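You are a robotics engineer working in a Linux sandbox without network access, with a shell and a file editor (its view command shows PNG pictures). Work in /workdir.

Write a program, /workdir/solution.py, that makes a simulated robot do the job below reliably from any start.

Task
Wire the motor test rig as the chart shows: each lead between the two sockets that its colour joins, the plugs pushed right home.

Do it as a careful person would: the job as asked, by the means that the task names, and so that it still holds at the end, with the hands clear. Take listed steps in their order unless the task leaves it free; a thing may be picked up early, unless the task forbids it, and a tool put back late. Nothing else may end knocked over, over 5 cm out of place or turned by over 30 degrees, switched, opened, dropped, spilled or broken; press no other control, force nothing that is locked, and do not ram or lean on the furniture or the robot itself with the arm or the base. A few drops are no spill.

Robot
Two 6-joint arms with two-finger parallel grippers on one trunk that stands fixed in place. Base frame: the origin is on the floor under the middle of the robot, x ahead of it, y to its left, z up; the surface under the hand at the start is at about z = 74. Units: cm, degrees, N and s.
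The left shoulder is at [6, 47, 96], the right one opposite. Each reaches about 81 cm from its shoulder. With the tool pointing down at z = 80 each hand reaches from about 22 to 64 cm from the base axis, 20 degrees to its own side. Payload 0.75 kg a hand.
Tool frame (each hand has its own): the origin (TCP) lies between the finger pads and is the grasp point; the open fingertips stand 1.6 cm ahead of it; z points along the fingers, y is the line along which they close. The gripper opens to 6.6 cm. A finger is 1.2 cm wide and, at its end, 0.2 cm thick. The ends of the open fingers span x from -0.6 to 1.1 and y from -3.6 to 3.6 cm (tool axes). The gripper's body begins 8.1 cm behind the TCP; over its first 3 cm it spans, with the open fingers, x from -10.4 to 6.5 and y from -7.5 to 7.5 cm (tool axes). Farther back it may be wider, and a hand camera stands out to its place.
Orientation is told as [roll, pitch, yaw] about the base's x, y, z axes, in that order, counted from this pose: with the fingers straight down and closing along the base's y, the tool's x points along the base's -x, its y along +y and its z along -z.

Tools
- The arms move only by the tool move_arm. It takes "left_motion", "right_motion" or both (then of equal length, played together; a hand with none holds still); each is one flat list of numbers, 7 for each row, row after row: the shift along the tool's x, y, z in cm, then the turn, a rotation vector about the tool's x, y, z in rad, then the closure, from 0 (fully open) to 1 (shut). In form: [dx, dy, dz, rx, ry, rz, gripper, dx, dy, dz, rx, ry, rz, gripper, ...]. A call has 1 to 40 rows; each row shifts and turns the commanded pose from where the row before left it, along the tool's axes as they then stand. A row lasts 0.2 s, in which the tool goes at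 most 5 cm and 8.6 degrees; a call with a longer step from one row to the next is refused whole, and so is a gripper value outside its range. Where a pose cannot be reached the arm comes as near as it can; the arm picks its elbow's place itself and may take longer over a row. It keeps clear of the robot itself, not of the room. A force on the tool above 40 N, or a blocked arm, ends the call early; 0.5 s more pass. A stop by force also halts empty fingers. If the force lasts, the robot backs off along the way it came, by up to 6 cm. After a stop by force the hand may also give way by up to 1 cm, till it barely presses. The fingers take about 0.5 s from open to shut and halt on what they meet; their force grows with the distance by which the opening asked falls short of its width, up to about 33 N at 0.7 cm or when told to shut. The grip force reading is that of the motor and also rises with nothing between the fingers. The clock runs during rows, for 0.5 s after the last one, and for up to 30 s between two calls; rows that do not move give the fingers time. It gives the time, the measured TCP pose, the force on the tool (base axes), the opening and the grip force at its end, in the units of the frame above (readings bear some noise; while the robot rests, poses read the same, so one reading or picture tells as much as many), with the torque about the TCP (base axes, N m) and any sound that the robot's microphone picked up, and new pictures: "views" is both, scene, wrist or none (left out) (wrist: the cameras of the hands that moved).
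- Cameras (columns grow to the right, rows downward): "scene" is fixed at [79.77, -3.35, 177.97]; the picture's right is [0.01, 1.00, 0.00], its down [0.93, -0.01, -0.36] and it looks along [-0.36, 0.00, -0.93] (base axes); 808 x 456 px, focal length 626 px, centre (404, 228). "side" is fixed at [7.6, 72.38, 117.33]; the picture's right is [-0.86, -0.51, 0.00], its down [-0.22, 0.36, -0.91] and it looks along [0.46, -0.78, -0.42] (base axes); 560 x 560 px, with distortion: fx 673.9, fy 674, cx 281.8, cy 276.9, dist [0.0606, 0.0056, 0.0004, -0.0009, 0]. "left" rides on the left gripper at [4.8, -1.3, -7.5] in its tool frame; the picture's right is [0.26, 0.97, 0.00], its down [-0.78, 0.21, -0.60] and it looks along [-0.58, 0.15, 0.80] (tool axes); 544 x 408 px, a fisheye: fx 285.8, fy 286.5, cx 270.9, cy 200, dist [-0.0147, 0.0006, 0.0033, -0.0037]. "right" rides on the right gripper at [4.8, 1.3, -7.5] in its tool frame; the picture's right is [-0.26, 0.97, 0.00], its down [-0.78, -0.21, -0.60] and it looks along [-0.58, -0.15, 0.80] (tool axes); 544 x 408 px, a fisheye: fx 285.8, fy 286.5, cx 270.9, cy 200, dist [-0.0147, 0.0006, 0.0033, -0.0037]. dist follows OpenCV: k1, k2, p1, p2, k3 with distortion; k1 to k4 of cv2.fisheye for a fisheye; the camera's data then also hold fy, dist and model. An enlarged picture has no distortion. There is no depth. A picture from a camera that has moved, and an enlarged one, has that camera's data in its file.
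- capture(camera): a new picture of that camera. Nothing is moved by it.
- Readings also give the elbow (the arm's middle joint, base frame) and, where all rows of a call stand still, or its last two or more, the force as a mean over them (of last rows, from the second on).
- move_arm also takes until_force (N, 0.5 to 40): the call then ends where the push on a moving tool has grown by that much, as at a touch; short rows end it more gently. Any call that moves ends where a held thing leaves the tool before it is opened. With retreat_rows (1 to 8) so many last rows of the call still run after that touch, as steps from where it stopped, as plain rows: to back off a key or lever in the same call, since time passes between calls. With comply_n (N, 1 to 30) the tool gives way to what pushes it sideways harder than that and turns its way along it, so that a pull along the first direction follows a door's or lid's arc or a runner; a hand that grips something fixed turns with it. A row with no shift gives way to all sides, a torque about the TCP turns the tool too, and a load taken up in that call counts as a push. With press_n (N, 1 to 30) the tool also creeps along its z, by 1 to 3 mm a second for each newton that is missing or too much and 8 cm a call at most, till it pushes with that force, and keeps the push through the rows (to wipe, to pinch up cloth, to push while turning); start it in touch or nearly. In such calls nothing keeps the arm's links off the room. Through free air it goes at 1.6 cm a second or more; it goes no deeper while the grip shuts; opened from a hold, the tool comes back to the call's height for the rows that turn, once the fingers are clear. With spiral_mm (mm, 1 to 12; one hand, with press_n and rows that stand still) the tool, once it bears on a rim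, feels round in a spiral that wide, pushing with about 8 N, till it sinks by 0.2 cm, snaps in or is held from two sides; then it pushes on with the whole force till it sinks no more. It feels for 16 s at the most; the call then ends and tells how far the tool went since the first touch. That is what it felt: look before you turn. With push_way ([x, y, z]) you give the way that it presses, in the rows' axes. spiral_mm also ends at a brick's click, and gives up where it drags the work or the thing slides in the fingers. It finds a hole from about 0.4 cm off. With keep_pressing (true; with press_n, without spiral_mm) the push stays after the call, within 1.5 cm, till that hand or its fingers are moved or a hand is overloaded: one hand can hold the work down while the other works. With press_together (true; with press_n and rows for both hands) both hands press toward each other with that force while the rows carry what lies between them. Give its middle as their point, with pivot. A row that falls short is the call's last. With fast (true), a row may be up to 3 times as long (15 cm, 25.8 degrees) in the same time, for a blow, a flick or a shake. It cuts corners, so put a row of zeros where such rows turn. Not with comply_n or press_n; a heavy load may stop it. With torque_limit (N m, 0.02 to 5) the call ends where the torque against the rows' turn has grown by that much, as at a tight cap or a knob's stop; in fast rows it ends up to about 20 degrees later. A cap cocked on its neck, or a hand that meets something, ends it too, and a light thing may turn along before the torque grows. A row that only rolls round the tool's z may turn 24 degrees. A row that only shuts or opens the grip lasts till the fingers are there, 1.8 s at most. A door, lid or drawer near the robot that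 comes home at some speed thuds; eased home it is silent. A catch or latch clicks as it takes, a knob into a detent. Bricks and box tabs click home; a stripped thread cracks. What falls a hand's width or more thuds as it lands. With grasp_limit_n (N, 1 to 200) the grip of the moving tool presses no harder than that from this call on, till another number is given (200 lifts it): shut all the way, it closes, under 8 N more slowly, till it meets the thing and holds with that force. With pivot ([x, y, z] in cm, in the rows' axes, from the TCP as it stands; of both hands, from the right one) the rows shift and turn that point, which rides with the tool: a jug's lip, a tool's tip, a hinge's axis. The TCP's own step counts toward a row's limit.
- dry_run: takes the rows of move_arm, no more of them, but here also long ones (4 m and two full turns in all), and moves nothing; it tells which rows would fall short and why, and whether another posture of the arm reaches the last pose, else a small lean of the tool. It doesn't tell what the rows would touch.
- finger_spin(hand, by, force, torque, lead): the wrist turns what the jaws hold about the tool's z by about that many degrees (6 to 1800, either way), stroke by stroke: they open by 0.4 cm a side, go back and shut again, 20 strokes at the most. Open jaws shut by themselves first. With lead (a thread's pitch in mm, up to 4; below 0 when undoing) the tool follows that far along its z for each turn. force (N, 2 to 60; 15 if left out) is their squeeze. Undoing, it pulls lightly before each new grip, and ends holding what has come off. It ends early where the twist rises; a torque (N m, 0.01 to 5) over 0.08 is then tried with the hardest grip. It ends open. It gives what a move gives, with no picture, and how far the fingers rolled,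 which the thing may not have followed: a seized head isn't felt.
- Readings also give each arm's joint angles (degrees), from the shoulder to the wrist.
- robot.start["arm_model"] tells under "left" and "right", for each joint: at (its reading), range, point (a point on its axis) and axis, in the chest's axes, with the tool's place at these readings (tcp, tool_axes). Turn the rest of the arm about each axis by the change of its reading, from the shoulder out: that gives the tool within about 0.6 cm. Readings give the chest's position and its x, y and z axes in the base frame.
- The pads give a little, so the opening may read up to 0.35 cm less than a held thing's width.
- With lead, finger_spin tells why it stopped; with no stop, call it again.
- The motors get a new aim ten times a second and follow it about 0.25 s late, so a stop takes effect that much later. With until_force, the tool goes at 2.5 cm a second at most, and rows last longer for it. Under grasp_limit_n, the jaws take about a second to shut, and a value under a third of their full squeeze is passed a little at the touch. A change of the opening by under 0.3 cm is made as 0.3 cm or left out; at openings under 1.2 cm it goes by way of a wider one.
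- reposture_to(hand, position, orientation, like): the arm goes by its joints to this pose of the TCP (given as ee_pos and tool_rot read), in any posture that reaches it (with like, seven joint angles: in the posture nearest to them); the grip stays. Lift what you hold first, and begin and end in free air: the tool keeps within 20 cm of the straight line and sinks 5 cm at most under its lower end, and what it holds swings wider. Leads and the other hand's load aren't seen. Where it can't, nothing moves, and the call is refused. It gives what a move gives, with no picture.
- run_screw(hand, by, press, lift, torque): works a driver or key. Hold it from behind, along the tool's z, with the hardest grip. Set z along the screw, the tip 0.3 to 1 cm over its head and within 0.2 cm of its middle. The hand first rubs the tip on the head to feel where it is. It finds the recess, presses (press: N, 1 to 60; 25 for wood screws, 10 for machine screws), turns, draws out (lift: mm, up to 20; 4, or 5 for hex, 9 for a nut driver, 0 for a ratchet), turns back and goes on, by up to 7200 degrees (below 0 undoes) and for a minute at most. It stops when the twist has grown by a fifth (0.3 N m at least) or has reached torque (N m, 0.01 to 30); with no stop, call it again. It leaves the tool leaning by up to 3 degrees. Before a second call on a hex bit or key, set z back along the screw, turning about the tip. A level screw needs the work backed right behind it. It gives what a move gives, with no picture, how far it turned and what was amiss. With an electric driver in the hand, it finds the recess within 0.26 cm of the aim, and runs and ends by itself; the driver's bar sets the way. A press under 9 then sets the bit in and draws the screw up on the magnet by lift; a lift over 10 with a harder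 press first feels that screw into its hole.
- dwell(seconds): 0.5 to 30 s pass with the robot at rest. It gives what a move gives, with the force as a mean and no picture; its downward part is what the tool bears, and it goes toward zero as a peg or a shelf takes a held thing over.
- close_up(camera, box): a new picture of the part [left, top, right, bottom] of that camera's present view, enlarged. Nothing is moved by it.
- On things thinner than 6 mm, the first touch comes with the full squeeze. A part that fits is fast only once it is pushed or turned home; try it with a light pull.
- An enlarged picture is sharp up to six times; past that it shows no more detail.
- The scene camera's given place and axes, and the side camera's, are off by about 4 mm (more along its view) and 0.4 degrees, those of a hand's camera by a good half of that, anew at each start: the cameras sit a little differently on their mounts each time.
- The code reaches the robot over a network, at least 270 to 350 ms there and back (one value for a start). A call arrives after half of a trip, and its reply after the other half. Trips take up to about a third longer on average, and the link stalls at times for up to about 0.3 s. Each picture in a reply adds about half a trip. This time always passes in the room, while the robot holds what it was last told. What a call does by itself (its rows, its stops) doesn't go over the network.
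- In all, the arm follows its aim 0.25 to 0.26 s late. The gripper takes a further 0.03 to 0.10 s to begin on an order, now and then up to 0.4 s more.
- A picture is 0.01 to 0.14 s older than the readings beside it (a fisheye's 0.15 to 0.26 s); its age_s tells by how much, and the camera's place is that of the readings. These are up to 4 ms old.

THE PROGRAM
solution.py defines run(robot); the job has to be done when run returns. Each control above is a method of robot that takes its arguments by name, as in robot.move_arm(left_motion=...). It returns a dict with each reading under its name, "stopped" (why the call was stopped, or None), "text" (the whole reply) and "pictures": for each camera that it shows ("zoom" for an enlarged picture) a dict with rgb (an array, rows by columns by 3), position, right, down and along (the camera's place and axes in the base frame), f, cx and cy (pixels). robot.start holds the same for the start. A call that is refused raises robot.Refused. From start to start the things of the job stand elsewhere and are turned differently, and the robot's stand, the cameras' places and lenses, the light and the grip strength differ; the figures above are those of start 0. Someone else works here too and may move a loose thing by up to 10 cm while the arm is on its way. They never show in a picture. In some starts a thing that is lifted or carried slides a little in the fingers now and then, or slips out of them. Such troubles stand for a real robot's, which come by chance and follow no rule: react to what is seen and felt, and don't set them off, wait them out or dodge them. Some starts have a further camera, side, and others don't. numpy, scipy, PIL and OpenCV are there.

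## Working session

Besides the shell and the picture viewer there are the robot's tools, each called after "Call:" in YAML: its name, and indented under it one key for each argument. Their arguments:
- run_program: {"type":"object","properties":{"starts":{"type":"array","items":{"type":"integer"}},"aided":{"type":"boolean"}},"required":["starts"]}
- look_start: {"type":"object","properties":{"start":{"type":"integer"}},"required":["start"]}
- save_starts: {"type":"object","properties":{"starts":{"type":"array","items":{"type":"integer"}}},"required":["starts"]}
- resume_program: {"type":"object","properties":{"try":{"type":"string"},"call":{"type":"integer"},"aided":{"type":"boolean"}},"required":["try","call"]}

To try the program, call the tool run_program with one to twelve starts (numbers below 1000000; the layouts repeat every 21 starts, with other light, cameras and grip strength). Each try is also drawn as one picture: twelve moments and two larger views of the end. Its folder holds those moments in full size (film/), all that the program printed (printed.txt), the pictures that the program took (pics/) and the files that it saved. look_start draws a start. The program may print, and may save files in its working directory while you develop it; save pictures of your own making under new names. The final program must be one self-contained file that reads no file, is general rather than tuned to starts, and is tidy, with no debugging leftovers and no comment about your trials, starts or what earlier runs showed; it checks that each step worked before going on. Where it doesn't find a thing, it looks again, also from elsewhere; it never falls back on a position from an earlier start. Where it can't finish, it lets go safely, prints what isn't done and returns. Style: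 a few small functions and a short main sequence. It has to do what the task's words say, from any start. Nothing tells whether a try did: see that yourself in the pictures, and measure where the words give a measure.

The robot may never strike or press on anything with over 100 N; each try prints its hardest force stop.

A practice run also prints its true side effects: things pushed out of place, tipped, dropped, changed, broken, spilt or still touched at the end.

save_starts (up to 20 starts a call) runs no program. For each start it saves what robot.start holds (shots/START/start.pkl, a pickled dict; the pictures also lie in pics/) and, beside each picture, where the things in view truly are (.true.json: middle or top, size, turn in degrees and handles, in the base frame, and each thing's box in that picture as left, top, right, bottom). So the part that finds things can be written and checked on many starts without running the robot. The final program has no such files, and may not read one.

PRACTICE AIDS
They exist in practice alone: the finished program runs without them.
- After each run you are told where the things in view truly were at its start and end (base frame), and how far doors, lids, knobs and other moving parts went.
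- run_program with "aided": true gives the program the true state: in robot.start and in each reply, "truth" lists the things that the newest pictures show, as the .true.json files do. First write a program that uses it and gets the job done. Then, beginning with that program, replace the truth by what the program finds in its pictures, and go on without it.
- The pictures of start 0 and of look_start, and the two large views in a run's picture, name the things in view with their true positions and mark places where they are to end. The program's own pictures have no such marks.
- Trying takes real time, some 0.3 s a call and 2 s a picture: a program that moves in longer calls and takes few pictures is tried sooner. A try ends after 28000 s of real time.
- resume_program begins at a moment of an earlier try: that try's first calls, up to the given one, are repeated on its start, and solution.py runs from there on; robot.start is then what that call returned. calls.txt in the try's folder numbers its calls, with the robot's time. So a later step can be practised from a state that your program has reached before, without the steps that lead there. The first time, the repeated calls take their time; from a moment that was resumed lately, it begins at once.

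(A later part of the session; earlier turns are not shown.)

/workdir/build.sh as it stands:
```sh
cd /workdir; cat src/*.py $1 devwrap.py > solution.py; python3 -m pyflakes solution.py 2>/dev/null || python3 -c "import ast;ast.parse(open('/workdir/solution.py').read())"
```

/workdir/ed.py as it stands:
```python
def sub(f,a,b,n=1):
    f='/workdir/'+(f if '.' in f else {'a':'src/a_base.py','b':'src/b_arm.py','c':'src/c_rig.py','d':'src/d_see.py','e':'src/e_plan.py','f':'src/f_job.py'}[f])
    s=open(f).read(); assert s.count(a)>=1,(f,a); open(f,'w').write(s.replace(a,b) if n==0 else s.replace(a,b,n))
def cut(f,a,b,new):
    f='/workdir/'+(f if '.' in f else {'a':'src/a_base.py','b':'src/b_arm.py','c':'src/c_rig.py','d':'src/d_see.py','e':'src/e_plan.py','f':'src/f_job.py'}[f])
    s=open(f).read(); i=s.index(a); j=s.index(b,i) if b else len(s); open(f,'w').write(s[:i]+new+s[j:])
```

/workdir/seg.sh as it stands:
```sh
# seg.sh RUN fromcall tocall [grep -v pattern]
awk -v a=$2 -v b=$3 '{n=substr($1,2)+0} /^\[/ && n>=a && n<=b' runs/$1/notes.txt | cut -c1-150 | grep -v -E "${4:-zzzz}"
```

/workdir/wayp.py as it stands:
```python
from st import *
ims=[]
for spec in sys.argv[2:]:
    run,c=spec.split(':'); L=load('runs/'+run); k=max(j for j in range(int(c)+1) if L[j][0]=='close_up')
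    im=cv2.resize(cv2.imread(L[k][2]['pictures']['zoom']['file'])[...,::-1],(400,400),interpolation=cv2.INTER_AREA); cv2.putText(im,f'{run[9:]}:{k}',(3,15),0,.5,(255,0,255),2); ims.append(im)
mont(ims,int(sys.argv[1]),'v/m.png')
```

Call:
run_program:
  starts: [1,22,4,9,13,15,16,36,37,43,57,58]
  aided: true

```text
start 1: the program ran to its end; ended at 955 s after 494 calls; force stops 1, the hardest at 40 N; side effects: none; picture: runs/034_start1/film.png
truly, at the start (base frame, cm): red lead middle [61.2, 43.5, 74.2]; red plug middle [51.3, 38.3, 74.6], turned -51.0 degrees; red plug middle [53.9, 35.0, 74.6], turned -51.0 degrees; yellow lead middle [46.6, 29.8, 74.2]; yellow plug middle [35.7, 27.3, 74.6], turned -67.0 degrees; yellow plug middle [37.3, 23.4, 74.6], turned -67.0 degrees; green lead middle [54.7, 14.5, 74.2]; green plug middle [44.5, 19.1, 74.6], turned -104.0 degrees; green plug middle [43.5, 15.1, 74.6], turned -104.0 degrees; blue lead middle [40.0, -17.9, 74.2]; blue plug middle [33.8, -11.9, 74.6], turned -63.0 degrees; blue plug middle [35.7, -15.7, 74.6], turned -63.0 degrees; black lead middle [44.7, -39.8, 74.2]; black plug middle [36.6, -32.1, 74.6], turned -123.0 degrees; black plug middle [34.3, -35.6, 74.6], turned -123.0 degrees
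truly, at the end (base frame, cm): red lead middle [61.2, 43.5, 74.2]; red plug middle [51.3, 38.3, 74.6], turned -51.0 degrees; red plug middle [53.9, 35.0, 74.6], turned -51.0 degrees; yellow lead middle [46.9, -7.5, 81.1]; yellow plug middle [54.0, -10.0, 79.3], turned -119.0 degrees; yellow plug middle [44.6, 0.6, 79.3], turned -177.0 degrees; green lead middle [54.5, 14.5, 74.2]; green plug middle [44.2, 19.3, 74.6], turned -104.0 degrees; green plug middle [43.4, 14.7, 74.6], turned -103.0 degrees; blue lead middle [48.7, -13.3, 80.8]; blue plug middle [44.6, -11.6, 79.3], turned -75.0 degrees; blue plug middle [54.0, -14.2, 79.3], turned -89.0 degrees; black lead middle [44.7, -39.8, 74.2]; black plug middle [36.6, -32.1, 74.6], turned -123.0 degrees; black plug middle [34.3, -35.6, 74.6], turned -123.0 degrees; wiring chart middle [76.6, -6.8, 87.3], turned -87.0 degrees

start 22: the program ran to its end; ended at 915 s after 466 calls; force stops 0; side effects: none; picture: runs/034_start22/film.png
truly, at the start (base frame, cm): red lead middle [61.2, 43.5, 74.2]; red plug middle [51.3, 38.3, 74.6], turned -51.0 degrees; red plug middle [53.9, 35.0, 74.6], turned -51.0 degrees; yellow lead middle [46.6, 29.8, 74.2]; yellow plug middle [35.7, 27.3, 74.6], turned -67.0 degrees; yellow plug middle [37.3, 23.4, 74.6], turned -67.0 degrees; green lead middle [54.7, 14.5, 74.2]; green plug middle [44.5, 19.1, 74.6], turned -104.0 degrees; green plug middle [43.5, 15.1, 74.6], turned -104.0 degrees; blue lead middle [40.0, -17.9, 74.2]; blue plug middle [33.8, -11.9, 74.6], turned -63.0 degrees; blue plug middle [35.7, -15.7, 74.6], turned -63.0 degrees; black lead middle [44.7, -39.8, 74.2]; black plug middle [36.6, -32.1, 74.6], turned -123.0 degrees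; black plug middle [34.3, -35.6, 74.6], turned -123.0 degrees
truly, at the end (base frame, cm): red lead middle [61.2, 43.5, 74.2]; red plug middle [51.3, 38.3, 74.6], turned -51.0 degrees; red plug middle [53.9, 35.0, 74.6], turned -51.0 degrees; yellow lead middle [46.2, -5.3, 80.6]; yellow plug middle [54.0, -10.0, 79.3], turned 37.0 degrees; yellow plug middle [44.6, 0.6, 79.3], turned -78.0 degrees; green lead middle [54.7, 14.5, 74.2]; green plug middle [44.5, 19.1, 74.6], turned -104.0 degrees; green plug middle [43.5, 15.1, 74.6], turned -104.0 degrees; blue lead middle [50.9, -17.1, 80.7]; blue plug middle [44.6, -11.6, 79.2], turned -134.0 degrees; blue plug middle [54.0, -14.2, 79.3], turned -99.0 degrees; black lead middle [44.7, -39.8, 74.2]; black plug middle [36.6, -32.1, 74.6], turned -123.0 degrees; black plug middle [34.3, -35.6, 74.6], turned -123.0 degrees; wiring chart middle [76.6, -6.8, 87.3], turned -87.0 degrees

start 4: the program ran to its end; ended at 799 s after 405 calls; force stops 0; side effects: rig yellow lead is still touched; picture: runs/034_start4/film.png
truly, at the start (base frame, cm): red lead middle [45.7, 15.6, 74.2]; red plug middle [34.7, 17.0, 74.6], turned -90.0 degrees; red plug middle [34.7, 12.8, 74.6], turned -90.0 degrees; yellow lead middle [65.4, 22.9, 74.2]; yellow plug middle [54.5, 20.4, 74.6], turned -66.0 degrees; yellow plug middle [56.1, 16.5, 74.6], turned -66.0 degrees; green lead middle [58.1, 10.8, 74.2]; green plug middle [47.1, 12.8, 74.6], turned -90.0 degrees; green plug middle [47.1, 8.7, 74.6], turned -90.0 degrees; blue lead middle [43.1, -27.4, 74.2]; blue plug middle [34.3, -20.1, 74.6], turned -105.0 degrees; blue plug middle [33.2, -24.1, 74.6], turned -105.0 degrees; black lead middle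 [70.4, -43.2, 74.2]; black plug middle [59.4, -41.3, 74.6], turned -89.0 degrees; black plug middle [59.5, -45.5, 74.6], turned -89.0 degrees
truly, at the end (base frame, cm): red lead middle [45.7, 15.7, 74.2]; red plug middle [34.7, 17.0, 74.6], turned -90.0 degrees; red plug middle [34.7, 12.8, 74.6], turned -90.0 degrees; yellow lead middle [48.4, -7.7, 83.7]; yellow plug middle [54.0, -15.0, 79.3], turned -121.0 degrees; yellow plug middle [44.6, -4.4, 79.3], turned 92.0 degrees; green lead middle [58.2, 10.8, 74.2]; green plug middle [47.1, 12.9, 74.6], turned -90.0 degrees; green plug middle [47.1, 8.7, 74.6], turned -90.0 degrees; blue lead middle [48.6, -24.1, 82.5]; blue plug middle [54.0, -19.2, 79.3], turned -141.0 degrees; blue plug middle [44.6, -16.6, 79.2], turned -67.0 degrees; black lead middle [70.4, -43.2, 74.2]; black plug middle [59.4, -41.3, 74.6], turned -89.0 degrees; black plug middle [59.5, -45.5, 74.6], turned -89.0 degrees; wiring chart middle [76.8, -1.7, 87.3], turned -90.0 degrees

start 9: the program ran to its end; ended at 660 s after 351 calls; force stops 0; side effects: rig yellow lead is still touched; picture: runs/034_start9/film.png
truly, at the start (base frame, cm): red lead middle [60.7, 28.1, 74.2]; red plug middle [49.7, 30.5, 74.6], turned -91.0 degrees; red plug middle [49.6, 26.3, 74.6], turned -91.0 degrees; yellow lead middle [53.9, 15.6, 74.2]; yellow plug middle [42.7, 16.5, 74.6], turned -84.0 degrees; yellow plug middle [43.2, 12.3, 74.6], turned -84.0 degrees; green lead middle [58.8, 7.9, 74.2]; green plug middle [47.6, 8.4, 74.6], turned -82.0 degrees; green plug middle [48.2, 4.2, 74.6], turned -82.0 degrees; blue lead middle [62.4, -36.4, 74.3]; blue plug middle [53.9, -32.9, 74.6], turned -90.0 degrees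; blue plug middle [53.9, -37.1, 74.6], turned -90.0 degrees; black lead middle [53.3, -48.7, 74.2]; black plug middle [42.3, -46.7, 74.6], turned -90.0 degrees; black plug middle [42.3, -50.8, 74.6], turned -90.0 degrees
truly, at the end (base frame, cm): red lead middle [60.7, 28.1, 74.2]; red plug middle [49.7, 30.5, 74.6], turned -91.0 degrees; red plug middle [49.6, 26.3, 74.6], turned -91.0 degrees; yellow lead middle [52.3, -11.1, 84.4]; yellow plug middle [54.0, -20.0, 79.3], turned 177.0 degrees; yellow plug middle [44.6, -9.4, 79.3], turned -120.0 degrees; green lead middle [58.7, 7.8, 74.2]; green plug middle [47.4, 8.4, 74.6], turned -85.0 degrees; green plug middle [48.2, 4.2, 74.6], turned -82.0 degrees; blue lead middle [52.2, -26.5, 82.6]; blue plug middle [54.0, -24.2, 79.3], turned -30.0 degrees; blue plug middle [44.6, -21.6, 79.2], turned -75.0 degrees; black lead middle [53.3, -48.7, 74.2]; black plug middle [42.3, -46.7, 74.6], turned -90.0 degrees; black plug middle [42.3, -50.8, 74.6], turned -90.0 degrees; wiring chart middle [76.6, -20.6, 87.3], turned -93.0 degrees

start 13: the program ran to its end; ended at 753 s after 396 calls; force stops 0; side effects: rig yellow lead is still touched; picture: runs/034_start13/film.png
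truly, at the start (base frame, cm): red lead middle [58.1, 39.8, 74.2]; red plug middle [48.2, 34.6, 74.6], turned -52.0 degrees; red plug middle [50.8, 31.3, 74.6], turned -52.0 degrees; yellow lead middle [42.6, 19.8, 74.2]; yellow plug middle [32.0, 16.1, 74.6], turned -60.0 degrees; yellow plug middle [34.1, 12.5, 74.6], turned -60.0 degrees; green lead middle [54.0, 24.4, 74.3]; green plug middle [43.5, 20.4, 74.6], turned -59.0 degrees; green plug middle [45.7, 16.8, 74.6], turned -59.0 degrees; blue lead middle [39.7, -19.7, 74.2]; blue plug middle [30.5, -16.1, 74.6], turned -51.0 degrees; blue plug middle [33.2, -19.4, 74.6], turned -51.0 degrees; black lead middle [55.2, -42.4, 74.2]; black plug middle [47.2, -34.5, 74.6], turned -124.0 degrees; black plug middle [44.8, -38.0, 74.6], turned -124.0 degrees; wiring chart middle [78.7, 1.3, 87.3], turned -82.0 degrees
truly, at the end (base frame, cm): red lead middle [58.1, 39.8, 74.2]; red plug middle [48.2, 34.6, 74.6], turned -52.0 degrees; red plug middle [50.8, 31.3, 74.6], turned -52.0 degrees; yellow lead middle [48.7, -2.1, 81.5]; yellow plug middle [54.0, -10.0, 79.3], turned -137.0 degrees; yellow plug middle [44.6, 0.6, 79.3], turned -177.0 degrees; green lead middle [48.6, 5.6, 79.1]; green plug middle [39.5, 10.3, 75.0], turned 20.0 degrees; green plug middle [42.3, 12.4, 74.6], turned 66.0 degrees; blue lead middle [51.3, -17.0, 80.7]; blue plug middle [44.6, -11.6, 79.2], turned -98.0 degrees; blue plug middle [54.0, -14.2, 79.3], turned -88.0 degrees; black lead middle [55.2, -42.4, 74.2]; black plug middle [47.2, -34.5, 74.6], turned -124.0 degrees; black plug middle [44.8, -38.0, 74.6], turned -124.0 degrees; wiring chart middle [78.7, 1.3, 87.3], turned -82.0 degrees

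start 15: the program ran to its end; ended at 908 s after 490 calls; force stops 0; side effects: none; picture: runs/034_start15/film.png
truly, at the start (base frame, cm): red lead middle [51.6, 27.0, 74.2]; red plug middle [42.2, 33.1, 74.6], turned -112.0 degrees; red plug middle [40.6, 29.2, 74.6], turned -112.0 degrees; yellow lead middle [48.0, 9.6, 74.2]; yellow plug middle [38.5, 15.6, 74.6], turned -112.0 degrees; yellow plug middle [36.9, 11.7, 74.6], turned -112.0 degrees; green lead middle [45.2, 7.6, 74.5]; green plug middle [35.4, 6.3, 74.6], turned -93.0 degrees; green plug middle [35.2, 2.1, 74.6], turned -93.0 degrees; blue lead middle [47.0, -27.0, 75.0]; blue plug middle [36.1, -28.0, 74.6], turned -69.0 degrees; blue plug middle [37.7, -31.9, 74.6], turned -69.0 degrees; black lead middle [58.1, -33.9, 74.2]; black plug middle [47.0, -32.0, 74.6], turned -89.0 degrees; black plug middle [47.1, -36.2, 74.6], turned -89.0 degrees
truly, at the end (base frame, cm): red lead middle [51.6, 27.0, 74.2]; red plug middle [42.2, 33.1, 74.6], turned -112.0 degrees; red plug middle [40.6, 29.2, 74.6], turned -112.0 degrees; yellow lead middle [49.6, -8.3, 81.6]; yellow plug middle [54.0, -15.0, 79.3], turned -176.0 degrees; yellow plug middle [44.6, -4.4, 79.3], turned -91.0 degrees; green lead middle [45.3, 7.2, 74.3]; green plug middle [35.5, 6.1, 74.6], turned -93.0 degrees; green plug middle [35.1, 2.5, 74.6], turned -95.0 degrees; blue lead middle [54.5, -15.5, 82.0]; blue plug middle [44.6, -16.6, 79.3], turned -156.0 degrees; blue plug middle [54.0, -19.2, 79.3], turned -104.0 degrees; black lead middle [58.1, -33.9, 74.2]; black plug middle [47.0, -32.0, 74.6], turned -89.0 degrees; black plug middle [47.1, -36.2, 74.6], turned -89.0 degrees; wiring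 chart middle [79.8, -12.6, 87.3], turned -97.0 degrees

start 16: the program ran to its end; ended at 767 s after 399 calls; force stops 0; side effects: none; picture: runs/034_start16/film.png
truly, at the start (base frame, cm): red lead middle [46.7, 17.1, 74.2]; red plug middle [36.0, 20.5, 74.6], turned -97.0 degrees; red plug middle [35.5, 16.3, 74.6], turned -97.0 degrees; yellow lead middle [58.2, 15.9, 74.3]; yellow plug middle [48.6, 21.5, 74.6], turned -110.0 degrees; yellow plug middle [47.0, 17.7, 74.6], turned -107.0 degrees; green lead middle [44.1, 5.3, 76.7]; green plug middle [34.9, 1.2, 74.6], turned -61.0 degrees; green plug middle [37.0, -2.4, 74.6], turned -61.0 degrees; blue lead middle [41.9, -25.8, 74.2]; blue plug middle [35.1, -17.7, 74.6], turned -87.0 degrees; blue plug middle [35.3, -21.9, 74.6], turned -87.0 degrees; black lead middle [65.1, -38.5, 74.2]; black plug middle [54.0, -36.5, 74.6], turned -87.0 degrees; black plug middle [54.2, -40.7, 74.6], turned -87.0 degrees
truly, at the end (base frame, cm): red lead middle [46.7, 17.0, 74.3]; red plug middle [36.0, 20.5, 74.6], turned -97.0 degrees; red plug middle [35.5, 16.3, 74.6], turned -97.0 degrees; yellow lead middle [47.8, -8.4, 81.2]; yellow plug middle [54.0, -15.0, 79.3], turned 9.0 degrees; yellow plug middle [44.6, -4.4, 79.3], turned -108.0 degrees; green lead middle [44.1, 5.4, 76.6]; green plug middle [34.9, 1.3, 74.6], turned -61.0 degrees; green plug middle [37.0, -2.4, 74.6], turned -61.0 degrees; blue lead middle [50.6, -19.2, 81.4]; blue plug middle [44.6, -16.6, 79.3], turned 74.0 degrees; blue plug middle [54.0, -19.2, 79.3], turned -109.0 degrees; black lead middle [65.1, -38.5, 74.2]; black plug middle [54.0, -36.5, 74.6], turned -87.0 degrees; black plug middle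 [54.2, -40.7, 74.6], turned -87.0 degrees; wiring chart middle [79.8, -14.9, 87.3], turned -87.0 degrees

start 36: the program ran to its end; ended at 808 s after 408 calls; force stops 0; side effects: none; picture: runs/034_start36/film.png
truly, at the start (base frame, cm): red lead middle [51.6, 27.0, 74.2]; red plug middle [42.2, 33.1, 74.6], turned -112.0 degrees; red plug middle [40.6, 29.2, 74.6], turned -112.0 degrees; yellow lead middle [48.0, 9.6, 74.2]; yellow plug middle [38.5, 15.6, 74.6], turned -112.0 degrees; yellow plug middle [36.9, 11.7, 74.6], turned -112.0 degrees; green lead middle [45.2, 7.6, 74.5]; green plug middle [35.4, 6.3, 74.6], turned -93.0 degrees; green plug middle [35.2, 2.1, 74.6], turned -93.0 degrees; blue lead middle [47.0, -27.0, 75.0]; blue plug middle [36.2, -28.0, 74.6], turned -69.0 degrees; blue plug middle [37.7, -31.9, 74.6], turned -69.0 degrees; black lead middle [58.1, -33.9, 74.2]; black plug middle [47.0, -32.0, 74.6], turned -89.0 degrees; black plug middle [47.1, -36.2, 74.6], turned -89.0 degrees
truly, at the end (base frame, cm): red lead middle [51.6, 27.0, 74.2]; red plug middle [42.2, 33.1, 74.6], turned -112.0 degrees; red plug middle [40.6, 29.2, 74.6], turned -112.0 degrees; yellow lead middle [48.3, -8.2, 80.6]; yellow plug middle [44.6, -4.4, 79.3], turned 71.0 degrees; yellow plug middle [54.0, -15.0, 79.3], turned 4.0 degrees; green lead middle [45.4, 6.9, 74.6]; green plug middle [35.5, 6.2, 74.6], turned -92.0 degrees; green plug middle [35.3, 1.9, 74.6], turned -94.0 degrees; blue lead middle [53.4, -21.0, 81.4]; blue plug middle [54.0, -19.2, 79.3], turned -88.0 degrees; blue plug middle [44.6, -16.6, 79.3], turned -80.0 degrees; black lead middle [58.1, -33.9, 74.2]; black plug middle [47.0, -32.0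, 74.6], turned -89.0 degrees; black plug middle [47.1, -36.2, 74.6], turned -89.0 degrees; wiring chart middle [79.8, -12.6, 87.3], turned -97.0 degrees

start 37: the program ran to its end; ended at 807 s after 404 calls; force stops 1, the hardest at 40 N; side effects: rig yellow lead is still touched; picture: runs/034_start37/film.png
truly, at the start (base frame, cm): red lead middle [46.7, 17.1, 74.2]; red plug middle [36.0, 20.5, 74.6], turned -97.0 degrees; red plug middle [35.5, 16.3, 74.6], turned -97.0 degrees; yellow lead middle [58.2, 15.9, 74.3]; yellow plug middle [48.6, 21.5, 74.6], turned -110.0 degrees; yellow plug middle [47.0, 17.7, 74.6], turned -107.0 degrees; green lead middle [44.1, 5.3, 76.7]; green plug middle [34.9, 1.2, 74.6], turned -61.0 degrees; green plug middle [37.0, -2.4, 74.6], turned -61.0 degrees; blue lead middle [41.9, -25.8, 74.2]; blue plug middle [35.1, -17.7, 74.6], turned -87.0 degrees; blue plug middle [35.3, -21.9, 74.6], turned -87.0 degrees; black lead middle [65.1, -38.5, 74.2]; black plug middle [54.0, -36.5, 74.6], turned -87.0 degrees; black plug middle [54.2, -40.7, 74.6], turned -87.0 degrees; wiring chart middle [79.8, -14.9, 87.3], turned -87.0 degrees
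truly, at the end (base frame, cm): red lead middle [46.7, 17.0, 74.2]; red plug middle [36.0, 20.5, 74.6], turned -98.0 degrees; red plug middle [35.5, 16.3, 74.6], turned -97.0 degrees; yellow lead middle [47.9, -6.8, 81.9]; yellow plug middle [54.0, -15.0, 79.3], turned -143.0 degrees; yellow plug middle [44.6, -4.4, 79.3], turned -157.0 degrees; green lead middle [44.1, 5.4, 76.6]; green plug middle [34.9, 1.2, 74.6], turned -61.0 degrees; green plug middle [36.9, -2.4, 74.6], turned -59.0 degrees; blue lead middle [49.9, -12.6, 81.3]; blue plug middle [44.6, -16.6, 79.3], turned 117.0 degrees; blue plug middle [54.0, -19.2, 79.3], turned -138.0 degrees; black lead middle [65.1, -38.5, 74.2]; black plug middle [54.0, -36.5, 74.6], turned -87.0 degrees; black plug middle [54.2, -40.7, 74.6], turned -87.0 degrees; wiring chart middle [79.8, -14.9, 87.3], turned -87.0 degrees

start 43: the program ran to its end; ended at 812 s after 434 calls; force stops 0; side effects: none; picture: runs/034_start43/film.png
truly, at the start (base frame, cm): red lead middle [61.2, 43.5, 74.2]; red plug middle [51.3, 38.3, 74.6], turned -51.0 degrees; red plug middle [53.9, 35.0, 74.6], turned -51.0 degrees; yellow lead middle [46.6, 29.8, 74.2]; yellow plug middle [35.7, 27.3, 74.6], turned -67.0 degrees; yellow plug middle [37.3, 23.4, 74.6], turned -67.0 degrees; green lead middle [54.7, 14.5, 74.2]; green plug middle [44.5, 19.1, 74.6], turned -104.0 degrees; green plug middle [43.5, 15.1, 74.6], turned -104.0 degrees; blue lead middle [40.0, -17.9, 74.2]; blue plug middle [33.8, -11.9, 74.6], turned -63.0 degrees; blue plug middle [35.7, -15.7, 74.6], turned -63.0 degrees; black lead middle [44.7, -39.8, 74.2]; black plug middle [36.6, -32.1, 74.6], turned -123.0 degrees;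 black plug middle [34.3, -35.6, 74.6], turned -123.0 degrees
truly, at the end (base frame, cm): red lead middle [61.2, 43.5, 74.2]; red plug middle [51.3, 38.3, 74.6], turned -51.0 degrees; red plug middle [53.9, 35.0, 74.6], turned -51.0 degrees; yellow lead middle [46.6, 29.8, 74.2]; yellow plug middle [35.7, 27.3, 74.6], turned -67.0 degrees; yellow plug middle [37.3, 23.4, 74.6], turned -67.0 degrees; green lead middle [54.7, 14.5, 74.2]; green plug middle [44.5, 19.1, 74.6], turned -104.0 degrees; green plug middle [43.5, 15.1, 74.6], turned -104.0 degrees; blue lead middle [46.6, -14.3, 81.0]; blue plug middle [54.0, -14.2, 79.3], turned -79.0 degrees; blue plug middle [44.6, -11.6, 79.2], turned 170.0 degrees; black lead middle [44.7, -39.8, 74.2]; black plug middle [36.6, -32.1, 74.6], turned -123.0 degrees; black plug middle [34.3, -35.6, 74.6], turned -123.0 degrees; wiring chart middle [76.6, -6.8, 87.3], turned -87.0 degrees

start 57: the program ran to its end; ended at 919 s after 477 calls; force stops 1, the hardest at 40 N; side effects: rig yellow lead is still touched; picture: runs/034_start57/film.png
truly, at the start (base frame, cm): red lead middle [51.6, 27.0, 74.2]; red plug middle [42.2, 33.1, 74.6], turned -112.0 degrees; red plug middle [40.6, 29.2, 74.6], turned -112.0 degrees; yellow lead middle [48.0, 9.6, 74.2]; yellow plug middle [38.5, 15.6, 74.6], turned -112.0 degrees; yellow plug middle [36.9, 11.7, 74.6], turned -112.0 degrees; green lead middle [45.2, 7.6, 74.5]; green plug middle [35.4, 6.3, 74.6], turned -93.0 degrees; green plug middle [35.2, 2.1, 74.6], turned -93.0 degrees; blue lead middle [47.0, -27.0, 75.0]; blue plug middle [36.1, -28.0, 74.6], turned -69.0 degrees; blue plug middle [37.7, -31.9, 74.6], turned -69.0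 degrees; black lead middle [58.1, -33.9, 74.2]; black plug middle [47.0, -32.0, 74.6], turned -89.0 degrees; black plug middle [47.1, -36.2, 74.6], turned -89.0 degrees
truly, at the end (base frame, cm): red lead middle [51.6, 27.0, 74.2]; red plug middle [42.2, 33.1, 74.6], turned -112.0 degrees; red plug middle [40.6, 29.2, 74.6], turned -112.0 degrees; yellow lead middle [48.9, -9.1, 82.0]; yellow plug middle [44.6, -4.4, 79.3], turned -179.0 degrees; yellow plug middle [54.0, -15.0, 79.3], turned 52.0 degrees; green lead middle [45.1, 7.1, 74.3]; green plug middle [35.3, 6.1, 74.6], turned -96.0 degrees; green plug middle [35.1, 2.0, 74.6], turned -94.0 degrees; blue lead middle [52.7, -22.3, 82.2]; blue plug middle [54.0, -19.2, 79.3], turned -128.0 degrees; blue plug middle [44.6, -16.6, 79.3], turned -66.0 degrees; black lead middle [58.1, -33.9, 74.2]; black plug middle [47.0, -32.0, 74.6], turned -88.0 degrees; black plug middle [47.1, -36.2, 74.6], turned -89.0 degrees; wiring chart middle [79.8, -12.6, 87.3], turned -97.0 degrees

start 58: the program ran to its end; ended at 720 s after 359 calls; force stops 0; side effects: none; picture: runs/034_start58/film.png
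truly, at the start (base frame, cm): red lead middle [46.7, 17.1, 74.2]; red plug middle [36.0, 20.5, 74.6], turned -97.0 degrees; red plug middle [35.5, 16.3, 74.6], turned -97.0 degrees; yellow lead middle [58.2, 15.9, 74.3]; yellow plug middle [48.6, 21.5, 74.6], turned -110.0 degrees; yellow plug middle [47.0, 17.7, 74.6], turned -107.0 degrees; green lead middle [44.1, 5.3, 76.7]; green plug middle [34.9, 1.2, 74.6], turned -61.0 degrees; green plug middle [37.0, -2.4, 74.6], turned -61.0 degrees; blue lead middle [41.9, -25.8, 74.2]; blue plug middle [35.1, -17.7, 74.6], turned -87.0 degrees; blue plug middle [35.3, -21.9, 74.6], turned -87.0 degrees; black lead middle [65.1, -38.6, 74.2]; black plug middle [54.0, -36.5, 74.6], turned -87.0 degrees; black plug middle [54.2, -40.7, 74.6], turned -87.0 degrees
truly, at the end (base frame, cm): red lead middle [46.8, 17.6, 74.3]; red plug middle [36.1, 20.5, 74.6], turned -94.0 degrees; red plug middle [35.5, 16.3, 74.6], turned -97.0 degrees; yellow lead middle [48.3, -8.2, 80.6]; yellow plug middle [54.0, -15.0, 79.3], turned -174.0 degrees; yellow plug middle [44.6, -4.4, 79.3], turned -110.0 degrees; green lead middle [44.0, 5.3, 76.5]; green plug middle [34.9, 1.2, 74.6], turned -60.0 degrees; green plug middle [36.9, -2.9, 74.6], turned -53.0 degrees; blue lead middle [51.4, -20.7, 80.4]; blue plug middle [44.6, -16.6, 79.3], turned 101.0 degrees; blue plug middle [54.0, -19.2, 79.3], turned -106.0 degrees; black lead middle [65.1, -38.6, 74.2]; black plug middle [54.0, -36.5, 74.6], turned -87.0 degrees; black plug middle [54.2, -40.7, 74.6], turned -87.0 degrees; wiring chart middle [79.8, -14.9, 87.3], turned -87.0 degrees
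```

```bash
cd /workdir; for r in runs/034_*; do python3 sm.py $(basename $r) | sed 's/ c0//g; s/ i[0-9]*//g' | cut -c1-170; done; grep -h -B3 -A2 tilted runs/034_*/notes.txt | grep -E "spiral|tilted|SETB" | cut -c1-110
```

```text
034_start1
   116 ok  MOTOR +      b8Rt.v--#<77 the force on the tool > b0 85standR-!(79.3)R------(79.3)
   293 ok  SPEED WIPER  b-8RlRt.x.x.x<229 nohole> b0Rd.v--R-!(79.2)
   364 ok  SWITCH OUT   b8Ld.v--T--R-!(79.3)
   492 ok  METER A      b-8 c2.97LlRt.x.v--T--T--R--!(79.3)
034_start13
   104 ok  MOTOR +      b8Rt.v--T--T--R--!(79.3)
   171 ok  SPEED WIPER  b-8Rt.v--R-!(79.2)
   227 ok  SWITCH OUT   b8Ld.v--R---!(79.3)
   394 ok  METER A      b-8LlRt<288 the plug lies askewn> b0RlLt.v--R-!(79.3)
034_start15
   158 ok  MOTOR +      b-8Rt.x--T--T--<92 nohole> b0Rt.v--R--!(79.2)
   248 ok  SPEED WIPER  b8RlRd.v--T--R-!(79.3)
   385 ok  SWITCH OUT   b-8Lt.v--T--T--<313 nohole> b0Ld.v-!R----(79.3)
   488 ok  METER A      b8LlRt.v--T--T--R-!(79.3)
034_start16
   93 ok  MOTOR +      b8Rt.v--R--!(79.3)
   179 ok  SPEED WIPER  b-8Rt.x.v--T--R--!(79.3)
   249 ok  SWITCH OUT   b8Lt.v--R-!(79.3)
   397 ok  METER A      b-8LlRt.v<327 nohole> b0Rd.v--R-!(79.3)
034_start22
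   100 ok  MOTOR +      b-8Rt.v--T--R--!(79.3)
   166 ok  SPEED WIPER  b8Rt.v--R--!(79.2)
   290 ok  SWITCH OUT   b-8Ld.x--T--T--<224 nohole> b0Ld.v--R-!(79.3)
   464 ok  METER A      b8LlRt<352 the plug lies askewn> b0RlLt.v-!R----(79.3)
034_start36
   89 ok  MOTOR +      b-8Rt.v--R-!(79.3)
   158 ok  SPEED WIPER  b8Rt.v--T--R-!(79.3)
   303 ok  SWITCH OUT   b-8Lt.v--T--T--<226 nohole> b0Lt.v--R--!(79.3)
   406 ok  METER A      b8LlRt.v--T--T--R-!(79.3)
034_start37
   85 ok  MOTOR +      b-8Rt.v--R--!(79.3)
   154 ok  SPEED WIPER  b8Rt.v--T-!R----(79.2)
   231 ok  SWITCH OUT   b-8Lt#.v--T--R--!(79.3)
   402 ok  METER A      b8 c1.81LlRt.v--T--T--<319 nohole> b0 c2.47Rt.v--R-!(79.3)
034_start4
   100 ok  MOTOR +      b-8Rt.v--T--T--R--!(79.3)
   177 ok  SPEED WIPER  b8Rt.v--R---!(79.2)
   307 ok  SWITCH OUT   b-8Lt.v--T--T--<241 nohole> b0Ld.v--R-!(79.3)
   403 ok  METER A      b8LlRt.v--R-!(79.3)
034_start43
   223 ok  MOTOR +      b8Rt?x.v--R----(79.5)R--!(79.5)R------(79.5)R--- PULL <148 the plug stops short o> b0Rts.v--R-!(79.3)
   432 ok  SPEED WIPER  b-8RkRt.v--T--R--!(79.5)R-----(79.5)R-----(79.5)R--- PULL <340 the plug stops short o> b0Rds.v-!R----(79.3)R------(79.2)
034_start57
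   107 ok  MOTOR +      b-8Rt.v--T--T--R--!(79.3)
   204 ok  SPEED WIPER  b8Rt.v--T--T--#<172 the force on the tool > b0 180standR--(79.8)R-!(79.3)
   373 ok  SWITCH OUT   b-8Lt.x.v--T--T--<287 nohole> b0Lt.v--R----(79.3)
   475 ok  METER A      b8LlRd.v--R---!(79.3)R------(79.3)
034_start58
   95 ok  MOTOR +      b-8Rt.v--T--T--R-!(79.3)
   165 ok  SPEED WIPER  b8Rt.v--R--!(79.3)
   243 ok  SWITCH OUT   b-8Lt.v--T--T--R-!(79.3)
   357 ok  METER A      b8Ll<266 nogrip> b0LlRt.v--R-!(79.3)
034_start9
   94 ok  MOTOR +      b8Rt.v--R--!(79.3)
   171 ok  SPEED WIPER  b-8Rt.v--T--T--R--!(79.2)
   248 ok  SWITCH OUT   b8Lt.v--R---!(79.3)
   349 ok  METER A      b-8LlRt.v--T--R--!(79.2)
[337] spiral [-0.05  0.07 -0.53] [ 3.  -3.9  8.5] T[44.5, 1.0, 80.3]/10
[341] tilted 8.0 [-0.01  0.14 -0.9 ] [ 0.8 -2.5  6.2] T[44.5, 0.7, 79.9]/3
[460] spiral [-0.09  0.14 -0.58] [1.4 8.6 9.1] T[54.3, -10.1, 80.3]/9
[465] tilted 8.0 [-0.14  0.24 -0.59] [-14.7 -12.7   9.5] T[54.5, -10.2, 80.2]/14
[470] tilted -16.0 [-0.15  0.19 -0.75] [-8.4 -7.1  8.5] T[53.9, -9.9, 80.3]/2
[76] spiral [ 0.09  0.03 -0.54] [-2.5 -1.9  2.7] T[53.7, -14.2, 80.3]/7
[80] tilted -8.0 [ 0.5   0.08 -0.65] [3.5 2.5 5.2] T[53.7, -14.3, 80.2]/8
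[85] tilted 16.0 [ 0.29  0.06 -1.15] [-8.6 -5.3 10.9] T[54.1, -14.2, 79.7]/4
[77] spiral [ 0.17  0.01 -0.45] [ 8.8  1.4 10.9] T[54.6, -19.3, 80.4]/14
[82] tilted -8.0 [ 0.23  0.05 -0.46] [-1.6 -2.3  7.3] T[54.3, -19.3, 80.4]/6
[86] tilted 16.0 [-0.43  0.07 -0.7 ] [-17.9  -9.4  12.2] T[54.4, -19.2, 80.1]/9
[226] spiral [-0.09  0.03 -0.54] [ 2.3 -3.5  9.9] T[44.3, -16.6, 80.3]/8
[230] tilted 8.0 [-0.12  0.03 -0.93] [-0.6 -1.7  8.4] T[44.6, -16.7, 79.8]/2
[297] spiral [ 0.06 -0.35 -0.53] [-6.1  6.3  7.6] T[44.6, -5.0, 80.3]/15
[301] tilted -8.0 [ 0.01 -0.42 -0.55] [ 4.1 -3.3  7.2] T[44.6, -4.7, 80.4]/6
[305] tilted 16.0 [ 0.05  0.35 -0.71] [-17.4  19.8  12.1] T[44.6, -4.8, 80.1]/10
[462] spiral [ 0.12 -0.08 -0.53] [-4.4 -5.3  0.8] T[53.8, -15.0, 80.3]/5
[466] tilted -8.0 [ 0.37 -0.26 -0.7 ] [-6.  -8.4  8.9] T[53.8, -14.9, 80.1]/7
[471] tilted 16.0 [ 0.26 -0.09 -1.09] [-6.3 -3.1 11.1] T[54.1, -15.1, 79.8]/4
[160] spiral [ 0.08  0.01 -0.53] [1.5 2.8 7.1] T[45.0, -16.8, 80.4]/11
[164] tilted -8.0 [ 0.11  0.   -0.54] [-1.8 -1.4  7.1] T[44.7, -16.8, 80.4]/5
[74] spiral [ 0.06 -0.07 -0.63] [-2.8 -4.2 12.6] T[54.4, -14.3, 80.3]/10
[79] tilted -8.0 [ 0.27 -0.04 -0.66] [-2.4  0.   7.6] T[54.2, -14.3, 80.3]/4
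[212] spiral [-0.09 -0.39 -0.49] [ 8.3 -3.   3.9] T[44.4, 0.0, 80.4]/16
[216] tilted -8.0 [ 0.   -0.61 -0.47] [-1.6  3.5  7.7] T[44.5, 0.2, 80.5]/10
[220] tilted 16.0 [ 0.06 -0.12 -0.63] [-7.4 10.2 11.2] T[44.5, -0.1, 80.2]/19
[140] spiral [-0.04  0.05 -0.56] [5.2 2.5 7.4] T[44.3, -16.5, 80.3]/8
[144] tilted 8.0 [-0.05  0.03 -0.89] [1.5 1.5 6.6] T[44.5, -16.6, 79.9]/2
[210] spiral [ 0.05 -0.15 -0.56] [-9.1  6.9  8. ] T[44.6, -4.9, 80.3]/11
[217] tilted -8.0 [ 0.03 -0.92 -0.59] [-2.7  3.4  6.7] T[44.6, -5.0, 80.4]/15
[221] tilted 16.0 [-0.03 -0.89 -0.83] [-5.2  3.8  7.3] T[44.5, -5.7, 80.1]/34
[377] spiral [ 0.16 -0.14 -0.79] [-2.  -3.6  1.2] T[53.8, -15.0, 80.0]/6
[382] tilted -8.0 [ 0.48 -0.36 -0.78] [-8.1 -9.5  9.8] T[53.8, -15.0, 80.0]/6
[387] tilted 16.0 [ 0.35 -0.15 -1.03] [-5.1  2.5 10.2] T[54.1, -15.1, 79.9]/4
[133] spiral [-0.    0.04 -0.57] [ 1.7 -2.7  8.3] T[44.3, -16.6, 80.3]/8
[137] tilted 8.0 [-0.01  0.03 -1.04] [-0.7 -0.1  8.4] T[44.6, -16.6, 79.8]/1
[205] spiral [ 0.14 -0.08 -0.55] [ 5.6 -9.6  5.7] T[45.1, -4.5, 80.4]/13
[209] tilted -8.0 [ 0.34 -0.16 -0.63] [ 2.3 -6.9  6.5] T[44.9, -4.4, 80.3]/7
[303] spiral [-0.29  0.23 -0.57] [ 8.2  2.3 10. ] T[53.4, -14.8, 80.3]/14
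[309] tilted 8.0 [-0.23  0.39 -0.55] [-4.2  0.2 12.2] T[53.7, -14.8, 80.3]/8
[314] tilted -16.0 [-0.15  0.13 -0.58] [ -2.6 -10.3   8.4] T[53.3, -14.6, 80.3]/20
[71] spiral [-0.02  0.1  -0.52] [-8.5 -4.7  6.5] T[54.2, -19.5, 80.3]/9
[77] tilted 8.0 [-0.02  0.36 -0.49] [-4.2  0.2 12. ] T[54.4, -19.5, 80.2]/13
[81] tilted -16.0 [-0.19  0.23 -0.63] [-3.8 -5.8  7.2] T[53.9, -19.1, 80.3]/3
[226] spiral [ 0.22 -0.13 -0.6 ] [-6.2 12.  12.5] T[45.1, -4.6, 80.3]/13
[231] tilted -8.0 [ 0.44 -0.21 -0.59] [-0.4 -1.4  7.5] T[44.9, -4.5, 80.3]/7
[235] tilted 16.0 [-0.25 -0.03 -0.73] [-14.1  21.7  10.8] T[45.0, -4.6, 80.1]/11
[286] spiral [ 0.06 -0.04 -0.53] [4.9 2.3 7.2] T[45.0, -11.8, 80.4]/10
[290] tilted -8.0 [ 0.05 -0.01 -0.93] [-1.1 -6.1  5.6] T[44.7, -11.7, 80.0]/3
[75] spiral [-0.05  0.07 -0.7 ] [10.9  2.4  9.3] T[54.1, -19.4, 80.2]/6
[80] tilted 8.0 [-0.32  0.32 -0.74] [-1.5 -1.4  9.6] T[54.1, -19.4, 80.1]/7
[87] tilted -16.0 [-0.03  0.16 -1.04] [-2.4 -2.9  7.1] T[53.8, -19.2, 79.9]/4
[158] spiral [-0.22  0.11 -0.58] [ 4.4 -6.6 10.5] T[44.1, -16.5, 80.3]/13
[163] tilted 8.0 [-0.24  0.13 -0.58] [ 0.3 -1.5 10.1] T[44.3, -16.5, 80.3]/7
[167] tilted -16.0 [ 0.43 -0.14 -0.68] [ 3.7 -3.9  9.1] T[44.3, -16.6, 80.1]/8
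[273] spiral [ 0.09 -0.08 -0.54] [ 6.1 -7.6  6.8] T[45.1, -4.6, 80.3]/13
[277] tilted -8.0 [ 0.36 -0.22 -0.58] [-1.4  4.3  8.5] T[45.0, -4.5, 80.4]/9
[281] tilted 16.0 [-0.12  0.01 -0.67] [-10.6  16.   10.2] T[45.1, -4.7, 80.2]/15
[72] spiral [-0.04  0.06 -0.58] [-3.3 -4.3 12.8] T[54.3, -19.4, 80.3]/8
[76] tilted 8.0 [-0.41  0.18 -0.59] [-6.9 -5.5  9.6] T[54.3, -19.4, 80.2]/9
[80] tilted -16.0 [-0.18  0.12 -1.05] [1.7 0.4 7.8] T[53.8, -19.2, 79.9]/4
[215] spiral [-0.19  0.14 -0.76] [ 0.1 -5.6  9.3] T[44.9, -4.4, 80.2]/7
[219] tilted 8.0 [-0.51  0.14 -0.68] [-8.5 12.4  9.8] T[44.9, -4.6, 80.1]/9
[226] tilted -16.0 [-0.16  0.05 -1.25] [ 0.4 -3.8  4.4] T[44.5, -4.3, 79.8]/3
[145] spiral [-0.08  0.05 -0.56] [-4.   0.7 11.2] T[44.9, -21.8, 80.3]/9
[149] tilted 8.0 [-0.16  0.05 -0.47] [-0.6  1.1  9.6] T[45.1, -21.9, 80.3]/14
[154] tilted -16.0 [-0.12  0.11 -0.61] [-2.  -2.4  6.9] T[44.6, -21.7, 80.3]/2
[324] spiral [ 0.01 -0.08 -0.57] [8.  6.9 8.3] T[54.2, -20.4, 80.3]/11
[329] tilted -8.0 [ 0.   -0.09 -0.68] [-7.  -8.1  8.8] T[54.0, -20.2, 80.3]/4
```

```bash
cd /workdir && sh seg.sh 034_start13 255 330 "settle|inspect|crossed|plugs"; sh seg.sh 034_start22 320 395 "settle|inspect|crossed|plugs"; sh seg.sh 034_start1 60 78 "settle"; python3 wayp.py 3 034_start13:286 034_start13:288 034_start22:350 034_start22:352 034_start43:110 034_start43:300
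```

```text
[266] MOVE METER A right (37.6,-10.0,74.7)@66 [  -0.    0. -110.] 0.52 (36.4,-18.9,74.5)@105 turn
[270] near 1.08 0.82 [ 37.62 -10.21  74.7 ] [-0.02 -0.12  0.2 ] [ 2.04 -0.56 18.35]
[274] grip 1.04 [-0.3  -0.22 -0.26] T[38.6, -8.9, 74.6]/90
[282] turned 1.12 [0.12 0.06 0.61] [0.4  1.25 5.99] T[36.3, -18.3, 75.1]/105
[283] regrip 1.08 T[36.1, -16.9, 74.7]/89
[286] held 0.42 1.08 [-0.28  0.05 -0.68] [-2.98 -7.24 -0.03] T[35.9, -17.4, 78.6]/91
[286] seat METER A 0.54 -30.0
[288] held 0.2 1.08 [-0.04 -0.   -0.53] [2.15 2.43 0.08] T[54.0, -10.0, 89.8]/2
[288] SETBACK the plug lies askew in the fingers
[302] BIAS 0
[302] cord METER A 0 0
[308] MOVE METER A right (35.3,-17.3,74.6)@57 [ -0.   0. -95.] 1.52 (31.5,-2.8,74.5)@15 lay out
[312] near 1.13 0.74 [ 35.36 -17.31  74.66] [ 0.03 -0.06  0.02] [ 0.18 -0.18 -4.97]
[318] grip 1.04 [-0.33  0.07  0.07] T[36.2, -16.2, 74.6]/90
[327] MOVE METER A right (36.1,-15.5,74.7)@68 [ -0.   0. -95.] 1.53 (36.0,-18.3,74.5)@90 turn
[331] near 1.12 0.79 [ 36.19 -15.64  74.69] [ 0.   -0.15  0.06] [ 1.74 -0.45  1.01]
[337] grip 1.04 [-0.41 -0.12  0.06] T[36.3, -14.9, 74.6]/90
[345] turned 1.12 [-0.04  0.69  0.15] [ 0.64 -0.66 -2.52] T[34.8, -17.5, 75.0]/105
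[346] regrip 1.04 T[34.7, -16.8, 74.6]/88
[350] held 0.29 1.04 [-0.02 -0.11 -0.37] [1.8  0.88 0.16] T[34.3, -17.5, 78.5]/90
[350] seat METER A 0.59 -30.0
[352] held 0.36 1.04 [ 0.01 -0.04 -0.35] [ 1.26  2.16 -0.06] T[53.9, -10.2, 89.3]/1
[352] SETBACK the plug lies askew in the fingers
[367] BIAS 0
[367] cord METER A 0 0
[373] MOVE METER A right (35.2,-17.4,74.5)@104 [-18.   0. -50.] 1.24 (35.6,17.8,74.5)@-75 lay out
[377] near 1.13 0.85 [ 35.31 -17.23  74.56] [ 0.04 -0.18 -0.1 ] [0.66 0.02 4.45]
[385] grip 1.09 [-0.07  0.06  0.11] T[34.5, -16.7, 74.7]/82
[62] held 0.7 1.03 [ 0.18 -0.05 -0.14] [ 0.2  -1.92 -0.4 ] T[54.6, -14.1, 80.8]/6
[62] way 0.74 [ 0.97 -0.07  0.  ] [ 0.33 -0.04 -0.17] T[54.6, -14.1, 80.8]/6
[72] spiral [ 0.35  0.02 -0.99] [-4.2 -3.7  9.5] T[53.9, -14.2, 79.8]/2
[73]   bear 14 [ 54.57 -13.71  77.32] [-0.2 -1.  12.3] False T[53.9, -14.2, 79.8]/2
[74]   bear 20 [ 54.59 -13.74  77.23] [ 0.5  0.1 17.9] False T[53.9, -14.2, 79.7]/2
[76] held 0.4 1.03 [ 0.26 -0.08 -0.19] [ 0.81  0.37 -0.5 ] T[53.9, -14.2, 79.7]/2
[77] STOP stopped in row 3 (right hand): the force on the tool passed its limit at 40 N (the reading
[77] SETBACK stopped in row 3 (right hand): the force on the tool passed its limit at 40 N (the readings are from after the stop); the commanded pose 
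```

View /workdir/v/m.png

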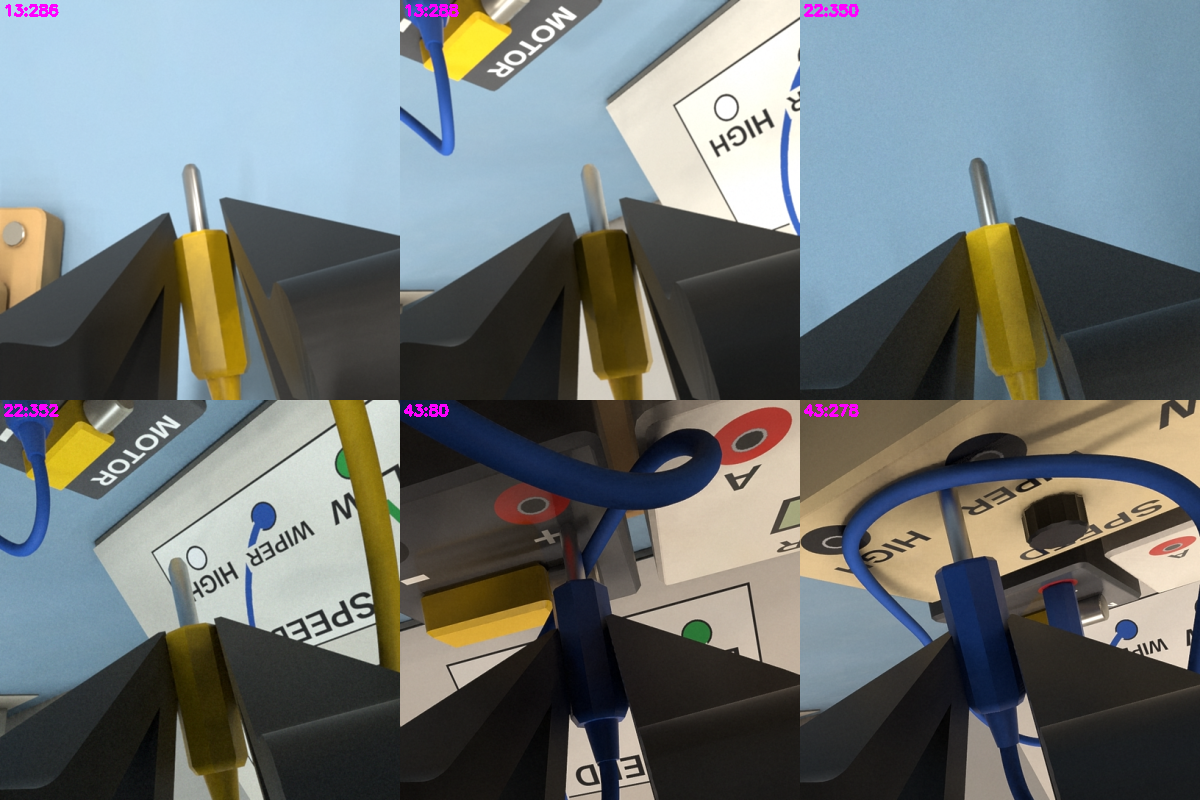

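```bash
cd /workdir && python3 -c "
from ed import *
sub('f','(8 * side, -16 * side, 0)','(10 * side, -18 * side, 0)')
" && sh build.sh && cp -r src old/src_035 && python3 -c "import ast;ast.parse(open('solution.py').read())"
```

```text
(no output)
```

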